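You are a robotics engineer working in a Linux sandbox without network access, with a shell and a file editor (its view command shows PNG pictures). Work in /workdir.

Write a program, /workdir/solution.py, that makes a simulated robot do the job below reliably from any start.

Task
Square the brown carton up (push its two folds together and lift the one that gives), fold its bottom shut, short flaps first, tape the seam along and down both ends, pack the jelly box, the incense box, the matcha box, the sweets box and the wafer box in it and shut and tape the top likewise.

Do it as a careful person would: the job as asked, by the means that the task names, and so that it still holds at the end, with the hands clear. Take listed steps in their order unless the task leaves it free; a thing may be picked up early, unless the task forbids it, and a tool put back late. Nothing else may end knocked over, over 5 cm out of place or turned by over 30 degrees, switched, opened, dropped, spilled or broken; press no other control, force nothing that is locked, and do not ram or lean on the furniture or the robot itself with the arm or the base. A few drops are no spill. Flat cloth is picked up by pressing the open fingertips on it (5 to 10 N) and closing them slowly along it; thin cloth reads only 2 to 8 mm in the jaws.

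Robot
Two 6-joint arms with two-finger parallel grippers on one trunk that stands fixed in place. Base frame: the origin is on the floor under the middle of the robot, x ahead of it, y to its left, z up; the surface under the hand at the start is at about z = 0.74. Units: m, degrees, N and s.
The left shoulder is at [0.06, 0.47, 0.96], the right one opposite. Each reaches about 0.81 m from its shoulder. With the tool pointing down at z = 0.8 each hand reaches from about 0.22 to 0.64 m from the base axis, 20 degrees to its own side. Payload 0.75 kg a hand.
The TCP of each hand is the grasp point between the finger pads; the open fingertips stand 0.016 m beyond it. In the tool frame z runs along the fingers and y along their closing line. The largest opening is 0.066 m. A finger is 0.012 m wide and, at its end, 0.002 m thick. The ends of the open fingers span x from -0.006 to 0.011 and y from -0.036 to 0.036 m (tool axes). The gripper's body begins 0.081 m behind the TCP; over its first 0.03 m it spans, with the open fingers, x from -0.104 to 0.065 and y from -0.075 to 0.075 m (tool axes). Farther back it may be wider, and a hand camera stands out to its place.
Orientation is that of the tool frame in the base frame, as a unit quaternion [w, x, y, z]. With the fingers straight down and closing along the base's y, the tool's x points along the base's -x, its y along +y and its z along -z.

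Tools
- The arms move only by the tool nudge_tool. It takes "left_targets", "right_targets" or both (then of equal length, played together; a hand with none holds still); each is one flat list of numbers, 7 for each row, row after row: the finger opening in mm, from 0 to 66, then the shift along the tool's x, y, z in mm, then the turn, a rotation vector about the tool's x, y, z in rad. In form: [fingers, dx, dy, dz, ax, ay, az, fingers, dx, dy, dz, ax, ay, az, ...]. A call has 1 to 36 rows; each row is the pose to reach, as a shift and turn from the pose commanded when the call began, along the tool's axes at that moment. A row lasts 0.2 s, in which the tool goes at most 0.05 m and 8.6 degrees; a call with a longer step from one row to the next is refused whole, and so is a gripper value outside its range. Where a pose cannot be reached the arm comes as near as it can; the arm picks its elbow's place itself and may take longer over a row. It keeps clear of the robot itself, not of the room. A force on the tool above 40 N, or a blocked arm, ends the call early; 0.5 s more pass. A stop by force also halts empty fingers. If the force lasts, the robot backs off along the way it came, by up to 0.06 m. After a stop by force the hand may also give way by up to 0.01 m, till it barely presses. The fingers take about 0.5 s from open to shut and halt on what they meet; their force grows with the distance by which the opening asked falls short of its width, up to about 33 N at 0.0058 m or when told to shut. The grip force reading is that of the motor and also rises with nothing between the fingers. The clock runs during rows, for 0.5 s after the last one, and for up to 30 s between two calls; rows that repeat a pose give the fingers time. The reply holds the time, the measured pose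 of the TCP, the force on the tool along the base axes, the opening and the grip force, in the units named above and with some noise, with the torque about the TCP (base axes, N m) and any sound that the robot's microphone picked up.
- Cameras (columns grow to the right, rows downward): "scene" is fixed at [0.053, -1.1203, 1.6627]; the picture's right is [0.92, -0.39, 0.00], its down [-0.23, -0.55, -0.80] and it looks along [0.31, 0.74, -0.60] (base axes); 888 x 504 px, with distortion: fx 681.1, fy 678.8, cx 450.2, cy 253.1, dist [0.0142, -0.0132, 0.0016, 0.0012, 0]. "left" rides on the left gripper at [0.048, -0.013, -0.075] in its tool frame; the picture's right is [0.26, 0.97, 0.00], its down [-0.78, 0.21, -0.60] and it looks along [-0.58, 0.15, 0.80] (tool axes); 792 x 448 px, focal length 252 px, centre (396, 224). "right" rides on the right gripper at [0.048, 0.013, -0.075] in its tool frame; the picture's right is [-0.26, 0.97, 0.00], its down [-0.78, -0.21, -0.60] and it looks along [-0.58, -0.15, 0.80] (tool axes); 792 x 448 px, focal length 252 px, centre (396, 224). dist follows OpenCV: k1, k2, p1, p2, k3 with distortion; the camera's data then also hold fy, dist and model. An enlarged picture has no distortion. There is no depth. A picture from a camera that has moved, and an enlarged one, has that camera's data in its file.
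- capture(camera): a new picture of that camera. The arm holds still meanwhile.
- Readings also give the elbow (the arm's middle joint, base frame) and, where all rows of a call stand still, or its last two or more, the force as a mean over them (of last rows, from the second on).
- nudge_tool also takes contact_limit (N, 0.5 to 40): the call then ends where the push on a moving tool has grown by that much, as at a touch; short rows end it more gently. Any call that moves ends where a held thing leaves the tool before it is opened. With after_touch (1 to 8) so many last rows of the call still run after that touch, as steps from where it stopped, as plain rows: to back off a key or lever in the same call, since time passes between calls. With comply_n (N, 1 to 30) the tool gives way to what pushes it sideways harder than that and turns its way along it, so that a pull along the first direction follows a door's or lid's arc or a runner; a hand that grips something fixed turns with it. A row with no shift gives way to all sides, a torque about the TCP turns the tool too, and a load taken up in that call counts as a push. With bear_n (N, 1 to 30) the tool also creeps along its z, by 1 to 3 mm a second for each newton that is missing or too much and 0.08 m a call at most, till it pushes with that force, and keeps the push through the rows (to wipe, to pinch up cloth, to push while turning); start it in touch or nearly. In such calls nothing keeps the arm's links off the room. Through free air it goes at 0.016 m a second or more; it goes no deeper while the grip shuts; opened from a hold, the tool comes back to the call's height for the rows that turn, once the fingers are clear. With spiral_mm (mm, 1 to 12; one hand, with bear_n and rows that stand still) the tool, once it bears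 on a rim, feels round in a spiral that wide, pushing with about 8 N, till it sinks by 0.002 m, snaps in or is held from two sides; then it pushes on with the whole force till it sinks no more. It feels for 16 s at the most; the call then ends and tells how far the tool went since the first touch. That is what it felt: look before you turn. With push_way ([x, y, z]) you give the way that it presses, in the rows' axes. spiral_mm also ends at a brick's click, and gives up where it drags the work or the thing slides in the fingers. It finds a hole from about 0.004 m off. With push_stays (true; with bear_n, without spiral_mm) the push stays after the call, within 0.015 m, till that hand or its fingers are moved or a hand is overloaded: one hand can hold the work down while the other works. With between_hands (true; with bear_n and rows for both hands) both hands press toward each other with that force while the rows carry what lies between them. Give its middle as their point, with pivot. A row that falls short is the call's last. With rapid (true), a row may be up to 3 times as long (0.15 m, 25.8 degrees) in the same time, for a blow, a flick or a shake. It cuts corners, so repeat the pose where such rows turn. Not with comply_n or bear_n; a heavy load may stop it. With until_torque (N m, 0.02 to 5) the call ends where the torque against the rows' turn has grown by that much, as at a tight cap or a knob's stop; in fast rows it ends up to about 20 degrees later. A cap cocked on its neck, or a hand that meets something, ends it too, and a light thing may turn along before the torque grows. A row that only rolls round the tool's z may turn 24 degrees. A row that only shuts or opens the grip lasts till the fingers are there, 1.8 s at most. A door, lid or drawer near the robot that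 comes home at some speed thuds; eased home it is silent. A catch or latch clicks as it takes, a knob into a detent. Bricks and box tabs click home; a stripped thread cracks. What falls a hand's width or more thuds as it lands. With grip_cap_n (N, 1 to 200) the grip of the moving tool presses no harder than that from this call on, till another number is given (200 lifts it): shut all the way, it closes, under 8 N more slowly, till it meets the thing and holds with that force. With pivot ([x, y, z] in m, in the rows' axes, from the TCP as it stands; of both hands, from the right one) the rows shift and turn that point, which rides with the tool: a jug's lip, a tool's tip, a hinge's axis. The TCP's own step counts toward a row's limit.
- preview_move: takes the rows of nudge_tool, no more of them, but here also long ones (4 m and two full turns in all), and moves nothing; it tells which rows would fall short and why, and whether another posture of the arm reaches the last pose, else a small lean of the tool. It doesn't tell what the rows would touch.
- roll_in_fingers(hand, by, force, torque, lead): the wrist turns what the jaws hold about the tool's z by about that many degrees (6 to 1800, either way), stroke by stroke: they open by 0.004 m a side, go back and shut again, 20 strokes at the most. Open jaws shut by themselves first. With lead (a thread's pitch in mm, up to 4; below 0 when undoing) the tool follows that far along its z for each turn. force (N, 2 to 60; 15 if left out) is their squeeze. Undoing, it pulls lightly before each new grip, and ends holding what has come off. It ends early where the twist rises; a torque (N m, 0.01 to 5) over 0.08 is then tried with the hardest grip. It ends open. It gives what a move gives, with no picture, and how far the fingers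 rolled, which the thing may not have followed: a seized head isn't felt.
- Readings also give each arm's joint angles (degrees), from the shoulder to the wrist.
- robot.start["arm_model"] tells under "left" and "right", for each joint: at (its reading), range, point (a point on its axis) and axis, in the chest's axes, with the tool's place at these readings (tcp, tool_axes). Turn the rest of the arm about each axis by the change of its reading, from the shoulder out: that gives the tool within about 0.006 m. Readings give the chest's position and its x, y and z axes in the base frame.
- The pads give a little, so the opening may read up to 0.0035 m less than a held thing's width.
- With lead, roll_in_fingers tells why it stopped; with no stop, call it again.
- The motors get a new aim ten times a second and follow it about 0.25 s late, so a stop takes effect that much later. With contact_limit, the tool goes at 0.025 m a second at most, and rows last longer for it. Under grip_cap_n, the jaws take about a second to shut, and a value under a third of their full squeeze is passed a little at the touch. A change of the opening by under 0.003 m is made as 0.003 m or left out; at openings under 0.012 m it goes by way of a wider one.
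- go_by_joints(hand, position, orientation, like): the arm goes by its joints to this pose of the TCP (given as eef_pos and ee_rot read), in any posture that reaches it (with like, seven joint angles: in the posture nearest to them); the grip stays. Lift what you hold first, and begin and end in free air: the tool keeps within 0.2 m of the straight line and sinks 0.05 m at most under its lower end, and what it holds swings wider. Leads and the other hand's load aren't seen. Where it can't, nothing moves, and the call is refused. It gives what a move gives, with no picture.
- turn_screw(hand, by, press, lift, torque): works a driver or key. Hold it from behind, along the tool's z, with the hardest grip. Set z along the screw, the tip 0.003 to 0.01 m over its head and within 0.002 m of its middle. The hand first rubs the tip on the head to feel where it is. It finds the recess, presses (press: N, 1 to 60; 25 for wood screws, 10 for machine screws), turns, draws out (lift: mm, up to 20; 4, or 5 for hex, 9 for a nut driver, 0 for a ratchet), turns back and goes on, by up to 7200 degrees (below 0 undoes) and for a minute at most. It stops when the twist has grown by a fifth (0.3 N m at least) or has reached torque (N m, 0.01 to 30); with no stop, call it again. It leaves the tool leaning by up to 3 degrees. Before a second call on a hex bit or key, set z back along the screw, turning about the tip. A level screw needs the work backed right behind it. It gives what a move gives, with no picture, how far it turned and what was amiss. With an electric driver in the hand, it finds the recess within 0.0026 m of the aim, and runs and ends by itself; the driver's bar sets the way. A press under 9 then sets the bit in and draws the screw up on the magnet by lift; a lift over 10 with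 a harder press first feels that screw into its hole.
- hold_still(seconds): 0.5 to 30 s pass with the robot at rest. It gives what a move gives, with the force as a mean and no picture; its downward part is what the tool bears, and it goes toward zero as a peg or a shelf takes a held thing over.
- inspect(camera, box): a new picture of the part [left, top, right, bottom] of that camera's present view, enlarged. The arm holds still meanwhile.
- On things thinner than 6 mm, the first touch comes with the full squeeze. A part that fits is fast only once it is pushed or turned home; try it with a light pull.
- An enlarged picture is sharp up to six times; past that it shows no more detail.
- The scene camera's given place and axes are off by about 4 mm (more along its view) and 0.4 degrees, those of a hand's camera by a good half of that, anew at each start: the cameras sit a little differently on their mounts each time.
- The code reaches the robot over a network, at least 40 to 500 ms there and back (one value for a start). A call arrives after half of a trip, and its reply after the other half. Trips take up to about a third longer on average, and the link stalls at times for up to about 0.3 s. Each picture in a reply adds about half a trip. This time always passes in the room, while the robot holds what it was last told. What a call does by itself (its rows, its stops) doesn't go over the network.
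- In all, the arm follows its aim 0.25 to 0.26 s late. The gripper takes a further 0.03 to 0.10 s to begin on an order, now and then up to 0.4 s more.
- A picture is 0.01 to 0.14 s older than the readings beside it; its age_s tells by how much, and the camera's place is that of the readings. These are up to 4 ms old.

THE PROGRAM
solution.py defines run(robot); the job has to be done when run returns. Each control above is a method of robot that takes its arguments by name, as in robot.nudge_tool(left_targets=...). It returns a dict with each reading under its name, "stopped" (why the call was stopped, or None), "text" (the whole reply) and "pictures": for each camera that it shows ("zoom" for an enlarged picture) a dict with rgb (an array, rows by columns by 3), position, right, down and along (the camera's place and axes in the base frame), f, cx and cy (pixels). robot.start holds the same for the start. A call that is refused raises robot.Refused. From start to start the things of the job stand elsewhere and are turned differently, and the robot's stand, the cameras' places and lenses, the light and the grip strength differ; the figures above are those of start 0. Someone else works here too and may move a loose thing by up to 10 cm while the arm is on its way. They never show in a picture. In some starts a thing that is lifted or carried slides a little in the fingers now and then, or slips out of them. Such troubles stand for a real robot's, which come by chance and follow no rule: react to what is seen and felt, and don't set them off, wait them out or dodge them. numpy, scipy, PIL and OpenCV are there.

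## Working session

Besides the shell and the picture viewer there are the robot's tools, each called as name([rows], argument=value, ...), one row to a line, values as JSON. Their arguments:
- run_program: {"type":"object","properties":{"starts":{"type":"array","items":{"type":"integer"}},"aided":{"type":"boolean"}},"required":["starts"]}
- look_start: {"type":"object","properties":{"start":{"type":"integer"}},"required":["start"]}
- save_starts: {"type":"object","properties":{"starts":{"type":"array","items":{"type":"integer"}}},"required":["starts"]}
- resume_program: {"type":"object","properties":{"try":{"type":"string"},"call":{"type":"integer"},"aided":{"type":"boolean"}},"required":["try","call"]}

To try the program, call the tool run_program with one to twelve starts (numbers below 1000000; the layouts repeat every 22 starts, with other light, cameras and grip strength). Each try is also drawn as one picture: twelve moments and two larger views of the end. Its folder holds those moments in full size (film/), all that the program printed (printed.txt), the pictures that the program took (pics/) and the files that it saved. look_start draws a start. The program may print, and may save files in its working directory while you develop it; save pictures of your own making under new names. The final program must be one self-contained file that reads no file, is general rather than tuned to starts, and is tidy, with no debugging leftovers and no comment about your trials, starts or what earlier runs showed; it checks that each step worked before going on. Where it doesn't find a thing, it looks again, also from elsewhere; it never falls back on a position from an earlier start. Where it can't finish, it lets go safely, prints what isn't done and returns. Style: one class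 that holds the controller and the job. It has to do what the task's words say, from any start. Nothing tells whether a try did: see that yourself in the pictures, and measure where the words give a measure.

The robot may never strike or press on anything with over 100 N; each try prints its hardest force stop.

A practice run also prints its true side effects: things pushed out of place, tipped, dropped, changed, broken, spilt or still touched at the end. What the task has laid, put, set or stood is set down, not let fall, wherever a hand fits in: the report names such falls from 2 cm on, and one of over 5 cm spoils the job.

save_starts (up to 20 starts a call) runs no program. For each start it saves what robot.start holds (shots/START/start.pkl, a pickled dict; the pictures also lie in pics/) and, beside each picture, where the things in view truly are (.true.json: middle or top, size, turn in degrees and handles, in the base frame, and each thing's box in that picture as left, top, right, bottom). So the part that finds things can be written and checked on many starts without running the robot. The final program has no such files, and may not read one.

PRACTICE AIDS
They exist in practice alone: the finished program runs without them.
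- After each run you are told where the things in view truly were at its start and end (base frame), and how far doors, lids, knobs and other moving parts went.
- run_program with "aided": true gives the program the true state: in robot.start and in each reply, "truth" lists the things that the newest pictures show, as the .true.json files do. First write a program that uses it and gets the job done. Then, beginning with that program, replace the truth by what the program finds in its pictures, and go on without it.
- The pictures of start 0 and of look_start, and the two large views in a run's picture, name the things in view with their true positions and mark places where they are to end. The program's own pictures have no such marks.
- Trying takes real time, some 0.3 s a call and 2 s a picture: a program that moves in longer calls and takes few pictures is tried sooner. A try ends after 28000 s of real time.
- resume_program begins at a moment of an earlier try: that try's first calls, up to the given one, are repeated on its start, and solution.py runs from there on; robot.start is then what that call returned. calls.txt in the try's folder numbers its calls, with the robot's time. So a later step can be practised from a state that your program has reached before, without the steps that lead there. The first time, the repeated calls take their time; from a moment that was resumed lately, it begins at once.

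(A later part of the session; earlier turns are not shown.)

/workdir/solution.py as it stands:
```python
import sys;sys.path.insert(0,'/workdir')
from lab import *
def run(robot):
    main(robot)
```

```bash
cd /workdir && cat src/i_pack.py; cat lab.py
```

```text
    # ------------------------------------------------------------ turning over and packing

    @staticmethod
    def at_end(hand, tilt, press):
        """Open fingers against the hand's own end wall, around a point on the carton's axis."""
        out = SIDE[hand] * X
        rotation = leaning(-out, -tilt)
        return tips_at(out * (0.1145 - press) - 0.003 * rotation[:, 0], rotation, 0.016)

    def turning_way(self, hand, place, press=0.006):
        """A hand's way when the carton is lifted by its ends and rolled over about its length."""
        def at(height, turned, tilt, depth=press):
            return level(*place, height) @ pose((0, 0, 0), spin(turned * X)) @ self.at_end(hand, tilt, depth)
        first, last = at(0.832, 0, 79, -0.02), at(0.829, -180, 98, -0.02)
        return [shifted(first, 0.1 * Z), first, at(0.832, 0, 79), at(0.872, 0, 85),
                *(at(0.955, turned, 90) for turned in np.linspace(0, -180, 7)),
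                at(0.869, -180, 98), at(0.829, -180, 98), last, shifted(last, 0.14 * Z)]

    def squeeze(self):
        """By how much, together, the carton's ends keep the hands from where they aim."""
        return sum((self.tool(hand) - self.aim(hand))[:3, 3] @ self.carton[:3, 0] * SIDE[hand]
                   for hand in HANDS)

    def roll_carton(self):
        """Roll the carton from its open flaps onto its taped bottom, under an even squeeze."""
        places = [vec(x, y, -90) for y in (-0.13, -0.15, -0.17) for x in (0.37, 0.39)]
        self.bring_carton(next((place for place in places if all(
            self.is_open(hand, self.turning_way(hand, place), WIDE, ['carton']) for hand in HANDS)),
            places[-1]))
        place, press = self.standing[:3], 0.005
        ways = {hand: self.turning_way(hand, place) for hand in HANDS}
        self.enter(ways, WIDE)
        self.stretch(ways, 1, 2)
        for first, last in ((2, 3), (2, 3), (2, 3), (3, 4), (4, 5), (5, 7), (7, 9), (9, 11), (11, 13)):
            ways = {hand: self.turning_way(hand, place, press) for hand in HANDS}
            self.stretch(ways, first, last, speed=0.05, turn=35)
            press += 0.4 * (0.013 - self.squeeze())
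            if press > 0.02:
                raise RuntimeError('the carton is not between the hands')
        self.note_standing(UPRIGHT, vec(*place, 90, 0, 0, 0, 0))
        self.stretch(ways, 13, 14, speed=0.04)
        self.stretch(ways, 14)

    def turn_over(self):
        self.persist('turn the carton over', self.roll_carton, lambda: self.height == UPRIGHT)

    def splay_long_flaps(self):
        """Bend both long flaps outward at once, to make room for a hand between them."""
        ways = {}
        for hand, name in zip(HANDS, ('far', 'near')):
            rotation = leaning(-SIDE[hand] * X, -35)
            arc = [self.at_flap(name, angle, rotation, 0.055, -0.008, -SIDE[hand] * 0.01)
                   for angle in (18, 0, -25, -50, -75, -40, -10)]
            ways[hand] = [shifted(arc[0], 0.06 * Z), *arc,
                          shifted(arc[-1], 0.08 * Z + 0.06 * SIDE[hand] * self.carton[:3, 0])]
        self.enter(ways, 0)
        self.stretch(ways, 1, 6, speed=0.05)
        self.wait(3)
        self.expect(near=-30, far=-30)
        self.stretch(ways, 6, speed=0.08)

    def over_floor(self, along, above, turn=0):
        """The left hand upright in the carton, its tips so far along it and above its floor."""
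        return self.carton @ tips_at(vec(along, -0.008, above - SHORT_HINGE + 0.0015),
                                     about_z(turn) @ leaning(-Y, 0))

    def lift_for(self, name):
        """How high above the carton's floor a box is to lie."""
        *_, one, other, last = PACKING
        return max(self.boxes[one].size[2], self.boxes[other].size[2]) - 0.001 if name == last else 0

    def in_carton(self, name):
        """How far along and across the carton a box lies, and how far it is from lying across."""
        box = self.boxes[name]
        return (*apply(inverse(self.carton), box.frame[:3, 3])[:2],
                wrap(box.values[2] - self.standing[2] - 90, 180))

    def is_inside(self, name):
        return name in self.things and self.boxes[name].base > TABLE

    def is_packed(self, name):
        (along, _, askew), goal = self.in_carton(name), PACKING[name]
        return (self.is_inside(name) and abs(askew) < 15
                and abs(along - goal) < (0.008 if abs(goal) > 0.05 else 0.012))

    def can_push(self, name):
        (along, _, askew), goal = self.in_carton(name), PACKING[name]
        return abs(goal) > 0.05 and along * np.sign(goal) > 0.01 and abs(askew) < 30

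    def see_packed(self, name):
        """Look into the carton from above for this box, and on the table for any that is lost."""
        self.enter({'left': [self.over_floor(-0.002, 0.195, -15), self.over_floor(0, 0.02)]}, WIDE)
        views, box = [trace_lines(self.picture('left'))], self.boxes[name]
        found = search(functools.partial(standing_carton, UPRIGHT), self.standing, (0.1, 0.1, 12),
                       (0.008, 0.008, 4), views, self.obstacles('carton'), line_scores)[1]
        if not self.is_at(found[:3], 0.012):
            raise RuntimeError('the carton has moved')
        if self.is_inside(name) and not self.spot_box(name, views, box.values, (0.036, 0.06, 30),
                                                      box.base, [box.size]):
            del self.things[name]
        if name not in self.things:
            any(self.spot_box(name, views, self.standing[:3], (0.06, 0.1, 90), FLOOR + lift)
                for lift in (self.lift_for(name), 0.033, 0))
        if any(other not in self.things for other in BOXES):
            self.find_boxes()

    def lay_box(self, name):
        """Lay the held box across the carton, as near to its place as the hand gets."""
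        size, lift = self.boxes[name].size, self.lift_for(name)
        along, rest = np.clip(PACKING[name], -0.028, 0.028), lift + size[2] - 0.014
        over, down = self.over_floor(along, rest + 0.042), self.over_floor(along, rest + 0.004)
        self.move('left', over, speed=0.08)
        self.move('left', down, speed=0.04, hold=1)
        self.arms['left'].load = []
        self.note_box(name, size, vec(*down[:2, 3], self.standing[2] + 90), FLOOR + lift)
        self.grip('left', min(self.read_opening('left') + 0.009, WIDE), grip_cap_n=200)
        self.move('left', over, speed=0.06)
        self.grip('left', WIDE)
        self.move('left', *self.way_in(along)[::-1])

    def way_in(self, along):
        return [self.over_floor(-0.02, 0.212), self.over_floor(np.clip(along, -0.028, 0.005), 0.11)]

    def packing_grip(self, name):
        """A grip from straight above in which the left hand can take a box, or None."""
        box, hull = self.boxes[name], np.concatenate(hand_hulls('left', WIDE))
        grips = [shifted(grip, (box.size[2] / 2 - 0.014) * Z) for grip in self.box_grips()[:2]]
        grips.sort(key=lambda grip: -distance(apply(box.frame @ grip, hull), self.things['carton']))
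        for self.cramped, grip in itertools.product((False, True), grips):
            if self.can_hold('left', name, box.values, grip):
                return grip
        return None

    def pack_box(self, name, grip):
        if self.take_box('left', name, grip):
            way = self.way_in(PACKING[name])
            self.shift('left', 0.06 * Z, speed=0.1)
            self.enter({'left': way + [self.over_floor(0, 0.02)]})
            self.check_hold('left', name)
            self.move('left', way[1], speed=0.08)
            self.lay_box(name)

    def reseat_box(self, name):
        """Take up a box that lies amiss in the carton, if the hand gets at it, and lay it again."""
        box, (along, _, askew) = self.boxes[name], self.in_carton(name)
        others = [p for other in BOXES if other != name and self.is_inside(other)
                  and self.boxes[other].base > box.base - 0.01 for p in self.things[other]]
        if (abs(along) > 0.034 or abs(askew) > 30
                or distance(outline_points(self.things[name], 5), others) < 0.006):
            return
        rest, turn = box.base - FLOOR + box.size[2] - 0.014, np.clip(askew, -12, 12)
        along = np.clip(along, -0.028, 0.028)
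        over, down = (self.over_floor(along, rest + above, turn) for above in (0.042, 0.002))
        self.enter({'left': self.way_in(along) + [down]}, min(box.size[1] + 0.014, WIDE))
        self.move('left', self.way_in(along)[1], over, speed=0.08)
        self.move('left', down, speed=0.04, hold=1)
        self.hold_box('left', name)
        self.move('left', over, speed=0.06)
        self.lay_box(name)

    def steadying_way(self):
        """The right hand's way to the corner of a long flap, by which it holds the carton still."""
        ways = []
        for name, steep, side in itertools.product(('far', 'near'), (45, 60, 30), (1, -1)):
            out, angle = Y if name == 'far' else -Y, self.flap(name)
            up = Z * cos(angle) - out * sin(angle)
            rotation = axes(-X * cos(steep) - up * sin(steep), side * up)
            pinch = self.at_flap(name, angle, rotation, 0.05, BOARD / 2, 0.08)
            ways.append([pinch @ pose(-0.07 * Z), pinch])
        return self.best_way('right', ways, 0.04)

    def push_box(self, name):
        """Push a packed box along the floor to its place, at the last by opening the fingers."""
        along, goal, size = self.in_carton(name)[0], PACKING[name], self.boxes[name].size
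        side, rest = np.sign(goal - along), 0.022
        behind = np.clip(along - side * (size[1] / 2 + 0.018), -0.026, 0.026)
        face = goal - side * (size[1] / 2 + 0.006)
        reach = np.clip(face, -0.023, 0.023)
        steadying = self.steadying_way()
        self.enter({'right': steadying}, 0.04)
        self.move('right', steadying[1], speed=0.06)
        self.pinch_card('right')
        self.arms['left'].opening = 0
        self.move('left', self.way_in(behind)[1], self.over_floor(behind, rest + 0.045))
        self.move('left', self.over_floor(behind, rest), speed=0.06)
        self.move('left', self.over_floor(reach, rest), speed=0.04)
        for opening in np.linspace(0, min(2 * abs(face - reach), WIDE), 5)[1:]:
            self.grip('left', opening)
        self.move('left', self.over_floor(reach - side * 0.004, rest + 0.045), speed=0.06)
        self.move('left', *self.way_in(0)[::-1])
        self.grip('right', 0.03)
        self.move('right', steadying[0])
        self.note_box(name, size, self.boxes[name].values + (goal - along) * self.carton[:3, 0],
                      self.boxes[name].base)

    def open_top(self):
        self.bring_carton(BENCH[UPRIGHT])
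        self.persist('splay the long flaps', self.splay_long_flaps,
                     lambda: max(self.flap('near'), self.flap('far')) < -20)

    @contextlib.contextmanager
    def with_contents(self):
        """While the carton is looked at and moved, the boxes that are in it go along."""
        inside = {name: inverse(self.carton) @ self.boxes[name].frame
                  for name in BOXES if self.is_inside(name)}
        for name in inside:
            del self.things[name]
        try:
            yield
        finally:
            for name, frame in inside.items():
                frame, box = self.carton @ frame, self.boxes[name]
                self.note_box(name, box.size, vec(*frame[:2, 3], bearing(frame[:, 0])), box.base)

    def fetch_box(self, name, failures):
        """Take a step that makes a box easier to take, with the carton out of the way if need be."""
        step, self.cramped = None, False
        if sum(failures.values()) < 5:
            with contextlib.suppress(RuntimeError):
                step = self.plan_parking([name], failures)
        if step:
            step()
            return
        failures.clear()
        with self.with_contents():
            self.bring_carton(SIDING, 0.03)
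        self.park_boxes()
        with self.with_contents():
            self.open_top()

    def advance_box(self, name, failures):
        """Take the next step that brings a box toward its place in the carton."""
        if not self.is_inside(name):
            grip = self.packing_grip(name)
            if grip is None:
                self.fetch_box(name, failures)
            else:
                self.pack_box(name, grip)
        elif self.can_push(name):
            self.push_box(name)
        else:
            self.reseat_box(name)

    def pack(self):
        """Pack the boxes, four side by side and one on top, clear of the flaps' way."""
        self.open_top()
        lost = False
        for name in PACKING:
            retouches, failures = 0, collections.Counter()
            for _ in range(16):
                try:
                    if lost:
                        with self.with_contents():
                            self.see_standing()
                            self.open_top()
                    else:
                        self.advance_box(name, failures)
                    self.see_packed(name)
                    lost, retouches = False, retouches + self.is_inside(name)
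                except RuntimeError as trouble:
                    self.recover(trouble)
                    lost = True
                if not lost and (self.is_packed(name) or self.is_inside(name) and retouches > 3):
                    break
            else:
                raise TimeoutError(f'the {name} box could not be packed')
        self.things = {name: shape for name, shape in self.things.items() if name not in BOXES}
"dev harness: logs calls, pictures and truth around prog.Packer"
import sys,pickle,time,glob,traceback
sys.path.insert(0,'/workdir')
from prog import *
import prog
np.set_printoptions(precision=4,suppress=True,linewidth=170)
fm=lambda v,n=0:'None' if v is None else ','.join(f'{x:.{n}f}' for x in np.ravel(v))
class Lab(Packer):
    quiet=False
    def __init__(s,robot,state=None):
        if state:
            r,t=state.split(':');s.__dict__.update(pickle.load(open(glob.glob(f'/workdir/runs/{r}{"" if "_" in r else "_*"}/st_{t}.pkl')[0],'rb')));s.robot=robot;s.sounds=[]
            s.__dict__.setdefault('seen',True);s.__dict__.setdefault('searched',{});s.__dict__.pop('gauge',0);s.__dict__.setdefault('sightings',[]);s.__dict__.setdefault('recalibrated',True)
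            if 'gun' not in vars(s): s.gun,s.gun_out,s.gun_home=s.gun_home,s.gun_place is not None,s.gun_place
        else:
            s.n=0;s.T={};s.now={};s.k=0;s.note(robot.start);super().__init__(robot)
    def note(s,r):
        if 'truth' in r: s.now={t['name'].replace('brown carton ',''):t for t in r['truth']};s.T.update(s.now)
        for l in r['text'].split('\n'):
            if any(k in l.lower() for k in('sound','heard','stop','short')) and not l.startswith('stops so') and not(s.quiet and set(l.replace(',','').split()[1:])=={'rip'}): print(f'   !{s.n}',l[:170])
    def call(s,control,**a):
        s.n+=1
        try: r=super().call(control,**a)
        except RuntimeError:
            if 'like' in a: print('   refused',s.n,a['hand'],fm(s.read_joints(a['hand'])),'->',fm(np.delete(a['like'],2)),'at',fm(s.reply[a['hand']+'_eef_pos'],3),'->',fm(a['position'],3))
            raise
        s.note(r)
        if 'out of reach' in r['text'] or r.get('stopped'): print('     q',*[fm(s.read_joints(h))+' F'+fm(r[h+'_ft_force']) for h in HANDS if h+'_targets' in a])
        return r
    def picture(s,camera):
        v=super().picture(camera);d={k:x for k,x in vars(v).items() if k in('name','given','pose','rgb','focal','centre','dist','joints','table')}
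        d['mask']=np.packbits(np.isnan(v.log[...,0]));d['truth']=dict(s.T);d['now']=list(s.now);d['call']=s.n;d['tag']=getattr(s,'tag','')
        pickle.dump(d,open(f'v{s.n:04d}_{camera}.pkl','wb'));return v
    def save(s,name):
        d={k:v for k,v in vars(s).items() if k!='robot'};d['reply']={k:v for k,v in s.reply.items() if k!='pictures'}
        pickle.dump(d,open(f'st_{name}.pkl','wb'));print(f'[{name} call {s.n} t={s.reply["clock"]:.0f}]')
def loadv(f):
    d=f if isinstance(f,dict) else pickle.load(open(f,'rb'));v=SimpleNamespace(**d);v.log=np.log(v.rgb.astype(np.float32)+6);v.log[np.unpackbits(v.mask)[:v.log[...,0].size].reshape(v.log.shape[:2])>0]=np.nan;v.file='' if f is d else f
    v.soft=cv2.GaussianBlur(v.log,(0,0),1.0);v.tint=v.soft@np.float32([[1,1],[-1.9,0],[0.9,-1]]);return v
def views(run,pat='*'):
    V=[loadv(f) for f in sorted(glob.glob(f'/workdir/runs/{run}{"" if "_" in run else "_*"}/v{pat}.pkl'))];t={}
    for v in V:
        if not hasattr(v,'table'):
            L=t.setdefault(v.name,[])
            if len(L)<5: L.append(commonest(table_tints(v,[])))
            v.table=np.median(L,axis=0)
    return V
def draw(v,shape,others=(),col=(0,0,255),im=None):
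    im=v.rgb.copy() if im is None else im
    for u in project(v,rims(shape)[0][seen_rims(v,shape,list(others))]):
        if np.abs(u).max()<3000: cv2.circle(im,(int(u[0]*4-2),int(u[1]*4-2)),3,col,-1,cv2.LINE_AA,2)
    return im
def sheet(ims,cols=3,w=528,crop=None):
    from PIL import Image
    ims=[i[crop[1]:crop[3],crop[0]:crop[2]] if crop else i for i in ims];h=int(w*ims[0].shape[0]/ims[0].shape[1]);ims=[cv2.resize(i,(w,h),interpolation=cv2.INTER_AREA) for i in ims];ims+=[ims[0]*0]*(-len(ims)%cols)
    Image.fromarray(np.vstack([np.hstack(ims[k:k+cols]) for k in range(0,len(ims),cols)])).save('/workdir/v/a.png')
class Fake:
    "kinematic stand-in for the robot"
    class Refused(Exception): pass
    def __init__(s,k):
        s.start=pickle.load(open(f'/workdir/shots/{k}/start.pkl','rb'));s.r={k:v for k,v in s.start.items() if k!='pictures'};s.r['text']='';s.t=0
        s.q={h:np.delete(vec(*s.r[h+'_joint angles']),2) for h in HANDS};s.mount={h:inverse(links(h,s.q[h])[2])@camera_frame(s.start['pictures'][h]) for h in HANDS}
    def out(s):
        for h in HANDS:
            q=s.q[h]+sag(h,s.q[h]);T=links(h,q)[2];s.r[h+'_joint angles']=list(np.insert(q,2,0));s.r[h+'_eef_pos']=list(T[:3,3]);s.r[h+'_ee_rot']=list(np.roll(Rotation.from_matrix(T[:3,:3]).as_quat(),1))
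        s.r['clock']=s.t;return dict(s.r)
    def go_by_joints(s,hand,position,orientation,like): q=np.delete(vec(*like),2);s.t+=1+np.abs(q-s.q[hand]).max()/45;s.q[hand]=q;return s.out()
    def hold_still(s,seconds): s.t+=seconds;return s.out()
    def nudge_tool(s,**a):
        for h in HANDS:
            if h+'_targets' in a:
                T=links(h,s.q[h])[2];rows=np.reshape(a[h+'_targets'],(-1,7))
                for r in rows: s.q[h]=min(solve(h,T@pose(r[1:4]/1000,spin(np.degrees(r[4:])))),key=lambda q:np.abs(q-s.q[h]).max())
                s.r[h+'_opening']=r[0]/1000
        s.t+=0.2*len(rows)+0.8;return s.out()
    def capture(s,camera):
        p=dict(s.start['pictures'][camera])
        if camera in HANDS: T=links(camera,s.q[camera]+sag(camera,s.q[camera]))[2]@s.mount[camera];p.update(position=T[:3,3],right=T[:3,0],down=T[:3,1],along=T[:3,2])
        return dict(pictures={camera:p},text='')
def cal(k):
    V=views(f'065_start{k}');s=Packer(Fake(k));E,flat=pickle.load(open(f'runs/065_start{k}/cal.pkl','rb'))
    for h in HANDS: s.arms[h].errors=E[h] if isinstance(E,dict) else E[HANDS.index(h)]
    for v in V[1:]: v.pose=s.true_camera(v.name,v.joints,v.given)
    return s,V,flat
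def cparts(w,fl={}):
    TH=BOARD;e=vec(cos(w),0,sin(w));c0=vec(-.11,0,TH/2);c1=vec(.11,0,TH/2);c2=c1+.15*e;c3=c0+.15*e;out={}
    for n,a,b,hh in(('front',c0,c1,.0505),('right',c1,c2,.0465),('back',c2,c3,.0505),('left',c3,c0,.0465)):
        t=unit(b-a);inn=np.cross(t,Y);m=(a+b)/2-inn*TH/2;out[n+' wall' if n!='front' else 'brown carton']=m
        for e_,sg in(('top',1),('bottom',-1)):
            k=f'{n} {e_} flap';f=fl.get(k,0);out[k]=m+vec(0,sg*hh,0)+.0382*(vec(0,sg,0)*cos(f)+inn*sin(f))
    return out
def ctrue(N,w0=90):
    "true carton from truth: root, axes, corner, middle"
    w=next((t['now'] if n!='back wall' else 180-t['now'] for n,t in N.items() if n.endswith('wall')),w0)
    P=cparts(w,{n:t['now'] for n,t in N.items() if 'flap' in n});ks=[k for k in P if k in N]
    if len(ks)<3: return None
    A=np.array([P[k] for k in ks]);B=np.array([N[k]['centre'] for k in ks]);R=Rotation.align_vectors(B-B.mean(0),A-A.mean(0))[0].as_matrix();c=B.mean(0)-R@A.mean(0)
    return c,R,w,c+R@vec(.075*cos(w),0,.075*sin(w)+BOARD/2)
def ctext(N):
    r=ctrue(N)
    if r is None: return 'unseen'
    c,R,w,m=r;up=int(np.abs(R[2]).argmax())
    return (f'root {fm(c[:2]*1000)}' if up==2 else f'mid {fm(m*1000)}')+f' yaw {bearing(R[:,0]):.1f} {"-+"[int(R[2,up]>0)]}{"uvn"[up]} tilt {np.degrees(np.arccos(abs(R[2,up]))):.0f} w {w:.0f} '+' '.join(f"{''.join(x[0] for x in n.split()[:2])}={t['now']:.0f}" for n,t in sorted(N.items()) if 'flap' in n and abs(t['now'])>2.5)
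def traced(cls,names):
    "print a line after each of these methods"
    for name,show in names.items():
        def wrapm(f,name,show):
            def g(s,*a,**k):
                try: r=f(s,*a,**k)
                except RuntimeError as e: print(f'#{s.n} {name} RAISED {e}');raise
                x=show(s,r,*a)
                if x is not None: print(f'#{s.n} {name} {x}')
                return r
            return g
        setattr(cls,name,wrapm(getattr(cls,name),name,show))
def boxerr(s,n):
    t=s.T.get(n+' box');b=s.boxes[n]
    return f"{fm((b.values[:2]-t['centre'][:2])*1000)},{wrap(b.values[2]-t['yaw'],180):.0f}"+(f" tilt{t['tilt']}" if t['tilt'] else '') if t else '?'
def gtext(g): z=g[:3,2];return f'{np.degrees(np.arctan2(z[0],-z[2])):.0f}/{np.degrees(np.arcsin(z[1])):.0f}'
traced(Lab,{'shift_box':lambda s,r,n,h,g,p:f'{n} {h[0]} {gtext(g)} off {fm((s.boxes[n].values-p)[:2]*1000)},{wrap((s.boxes[n].values-p)[2],180):.0f} err {boxerr(s,n)}',
 'rake_box':lambda s,r,n,h,w,o:f'{n} {h[0]} pull {fm((w[3]-w[2])[:2,3]*1000)} now {fm(s.boxes[n].values*(1000,1000,1))} err {boxerr(s,n)}',
 'find_boxes':lambda s,r:' '.join(f'{n[0]}:{boxerr(s,n)}' for n in BOXES if not s.is_inside(n)),
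 'see_lying':lambda s,r,*a:f'{fm(s.lying*(1000,1000,1,1))} | {ctext(s.now)}','calibrate':lambda s,r,*a:f'{fm(s.lying*(1000,1000,1,1),1)} | {ctext(s.now)}'})

def strue(N,old):
    "truth as standing values"
    r=ctrue(N,old[3])
    if r is None: return None
    c,R,w,m=r
    if abs(R[2,1])<.9: return None
    end='top' if R[2,1]>0 else 'bottom';yaw=bearing(R[:,0]);v=vec(m[0],m[1],yaw,w if end=='bottom' else 180-w,*[np.nan]*4)
    if wrap(yaw+65)**2>8100: v[2]=wrap(yaw+180)
    for n,t in N.items():
        if n.endswith(end+' flap'):
            P=cparts(w);o=R@(P[n.split()[0]+' wall' if not n.startswith('front') else 'brown carton']-vec(.075*cos(w),0,.075*sin(w)));v[4+int(round((bearing(o)-v[2]+90)/90))%4]=t['now']
    return v
def _see(s,f=Lab.see_standing):
    s.tag=dict(height=s.height,before=s.standing.copy(),others=s.obstacles('carton'));f(s);s.tag='';t=strue(s.now,s.standing)
    if t is None: print(f'#{s.n} see',fm(s.standing*SC),'|',ctext(s.now));return
    t=np.where(np.isnan(t),s.standing,t);print(f'#{s.n} true',fm(t*SC),'err',fm((s.standing-t)*SC),f'score {SCORES[-1]:.0f}','taped'*s.taped,'' if abs(ctrue(s.now)[1][2,1])>.997 else ctext(s.now))
    if getattr(s,'cheat',0): s.note_standing(s.height,t-s.bias)
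SC=vec(1000,1000,1,1,1,1,1,1);Lab.see_standing=_see;Lab.bias=0
def why(s,h,way):
    "postures along a way, both branches, ignoring slack"
    P=filled(way)
    for q in s.postures(h,way[0]):
        o=[]
        for T in P:
            S=s.postures(h,T)
            if not S: o.append('OUT '+fm(T[:3,3]*1000));break
            q1=min(S,key=lambda x:np.abs(x-q).max());j=np.abs(q1-q).max();q=q1
            if any(T is W or np.allclose(T,W,atol=1e-6) for W in way): o.append(f'{slack(h,q):.0f}'+(f'({fm(q)})' if slack(h,q)<3 or abs(q[4])<5 else ''))
            if j>70: o.append('JUMP')
        print(h,*o)

def gtrue(s):
    "true gun in the right hand: H (mm), theta, a"
    g=s.now.get('red tape gun')
    if not g: return 'gun unseen'
    B=inverse(s.tool('right'));H=apply(B,vec(*g['handles'][0]));v=apply(B,vec(*g['centre']))-H
    return f"H {fm(H*1000)} th {np.degrees(np.arctan2(v[0],v[2])):.1f} a {np.degrees(np.arcsin(abs(v[1])/norm(v)))-10:.1f} o {s.read_opening('right')*1000:.1f}"
def btrue(s,n):
    t=s.now.get(n+' box')
    return f"{n} {fm(apply(inverse(s.carton),vec(*t['centre']))*1000)} yaw {wrap(t['yaw']-s.standing[2]-90,180):.0f} tilt {t['tilt']}" if t else n+' unseen'
traced(Lab,{'see_held_gun':lambda s,r,*a:gtrue(s)+f' est {fm(s.gun_in_hand[:3,3]*1000)} {bearing(s.gun_in_hand[[2,0],0]):.1f}','has_tail':lambda s,r,h:f'{h} {r}','find_gun':lambda s,r:gerr(s),'put_gun_back':lambda s,r,*a:gerr(s),'tip_gun_over':lambda s,r,*a:f'{r} '+gerr(s),'slide_gun':lambda s,r,g:gerr(s),'reseat_box':lambda s,r,n:n,'fetch_box':lambda s,r,n,f:n,'see_packed':lambda s,r,N:'; '.join(btrue(s,k)+(' e'+boxerr(s,k))*(k==N) for k in BOXES if s.boxes[k].base>TABLE and(k==N or N=='sweets'))+' | '+ctext(s.now)[:32],
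 'wedge_short_flaps':lambda s,r,*a:ctext(s.now)})
Lab.quiet=True
traced(Lab,{'roll_tape':lambda s,r,n:n+' '+''.join(x[0] for x in r)})

SCORES=[];_ms=prog.match_standing
def _m(*a):
    r=_ms(*a);SCORES.append(r[0])
    if r[0]<=90: print('   low score',round(r[0]))
    return r
prog.match_standing=_m
def gerr(s):
    g=s.T.get('red tape gun');return f"at {fm(s.gun[:2,3]*1000)},{bearing(s.gun[:,0]):.0f} true {fm(vec(*g['handles'][0])*1000)},{g['yaw']} tilt {g['tilt']}"
NAMES="cal found parked stand shut taped over packed shut2 done".split()
def _stages(s,f=Lab.stages):
    def saving(step,name):
        def g(): step();s.save(name)
        return g
    S=[(t,saving(step,n)) for (t,step),n in zip(f(s),NAMES)];return S[s.first:s.last]
Lab.stages=_stages
def main(robot,state=None,last=None,cls=Lab,first=None,**flags):
    "run the job with the log in a file"
    out=sys.stdout;sys.stdout=open('log.txt','w',buffering=1);t0=time.process_time()
    try:
        s=cls(robot,state);s.__dict__.update(flags)
        s.first=NAMES.index(first) if first else NAMES.index(state.split(':')[1])+1 if state else 0;s.last=NAMES.index(last)+1 if last else None
        s.work()
    except Exception: traceback.print_exc(file=sys.stdout)
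    finally: sys.stdout.close();sys.stdout=out
    L=open('log.txt').read().strip().split('\n');print(L[-1][:150],'| troubles',sum(l.startswith('Trouble') for l in L),f'cpu {time.process_time()-t0:.0f}')

class Step(Lab):
    "splits moves into short calls and prints the truth after each"
    on=0;chunk=3
    def tipc(s,h):
        F=level(*s.lying[:3]) if s.carton is None else s.carton
        return f"{h[0]} tip {fm(apply(inverse(F)@s.tool(h),.016*Z)*1000)} lag {fm((s.aim(h)-s.tool(h))[:3,3]@F[:3,:3]*1000)} o{s.read_opening(h)*1000:.0f}"
    def send(s,begin,rows,options):
        if not s.on: return super().send(begin,rows,options)
        n=super().send(begin,rows[:s.chunk],options);F=level(*s.lying[:3]) if s.carton is None else s.carton
        print(f' {s.n}',*[f"{h[0]} tip {fm(apply(inverse(F)@s.tool(h),.016*Z)*1000)} F {fm(vec(*s.reply[h+'_ft_force'])@F[:3,:3])} o{s.read_opening(h)*1000:.0f}" for h in HANDS],'|',ctext(s.now));return n
def pick(robot,*states):
    "the saved state that this resumed try begins at"
    def off(st):
        r,t=st.split(':');R=pickle.load(open(glob.glob(f'/workdir/runs/{r}{"" if "_" in r else "_*"}/st_{t}.pkl')[0],'rb'))['reply']
        return sum(np.abs(vec(*R[h+'_joint angles'])-robot.start[h+'_joint angles']).sum() for h in HANDS)
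    return min(states,key=off)
def adopt(s,robot):
    "take over the arms' state at a resumed call that has no saved state"
    s.reply=robot.start;s.note(robot.start)
    for h in HANDS: s.lose_track(h);s.arms[h].opening=s.read_opening(h)
```

```bash
cd /workdir && cp solution.py lab_solution.py && cp prog.py solution.py && python -c "import solution" && df -h /workdir | tail -1 && du -sh runs
```

```text
/dev/vda        252G   37G   46G  45% /
35G	runs
```

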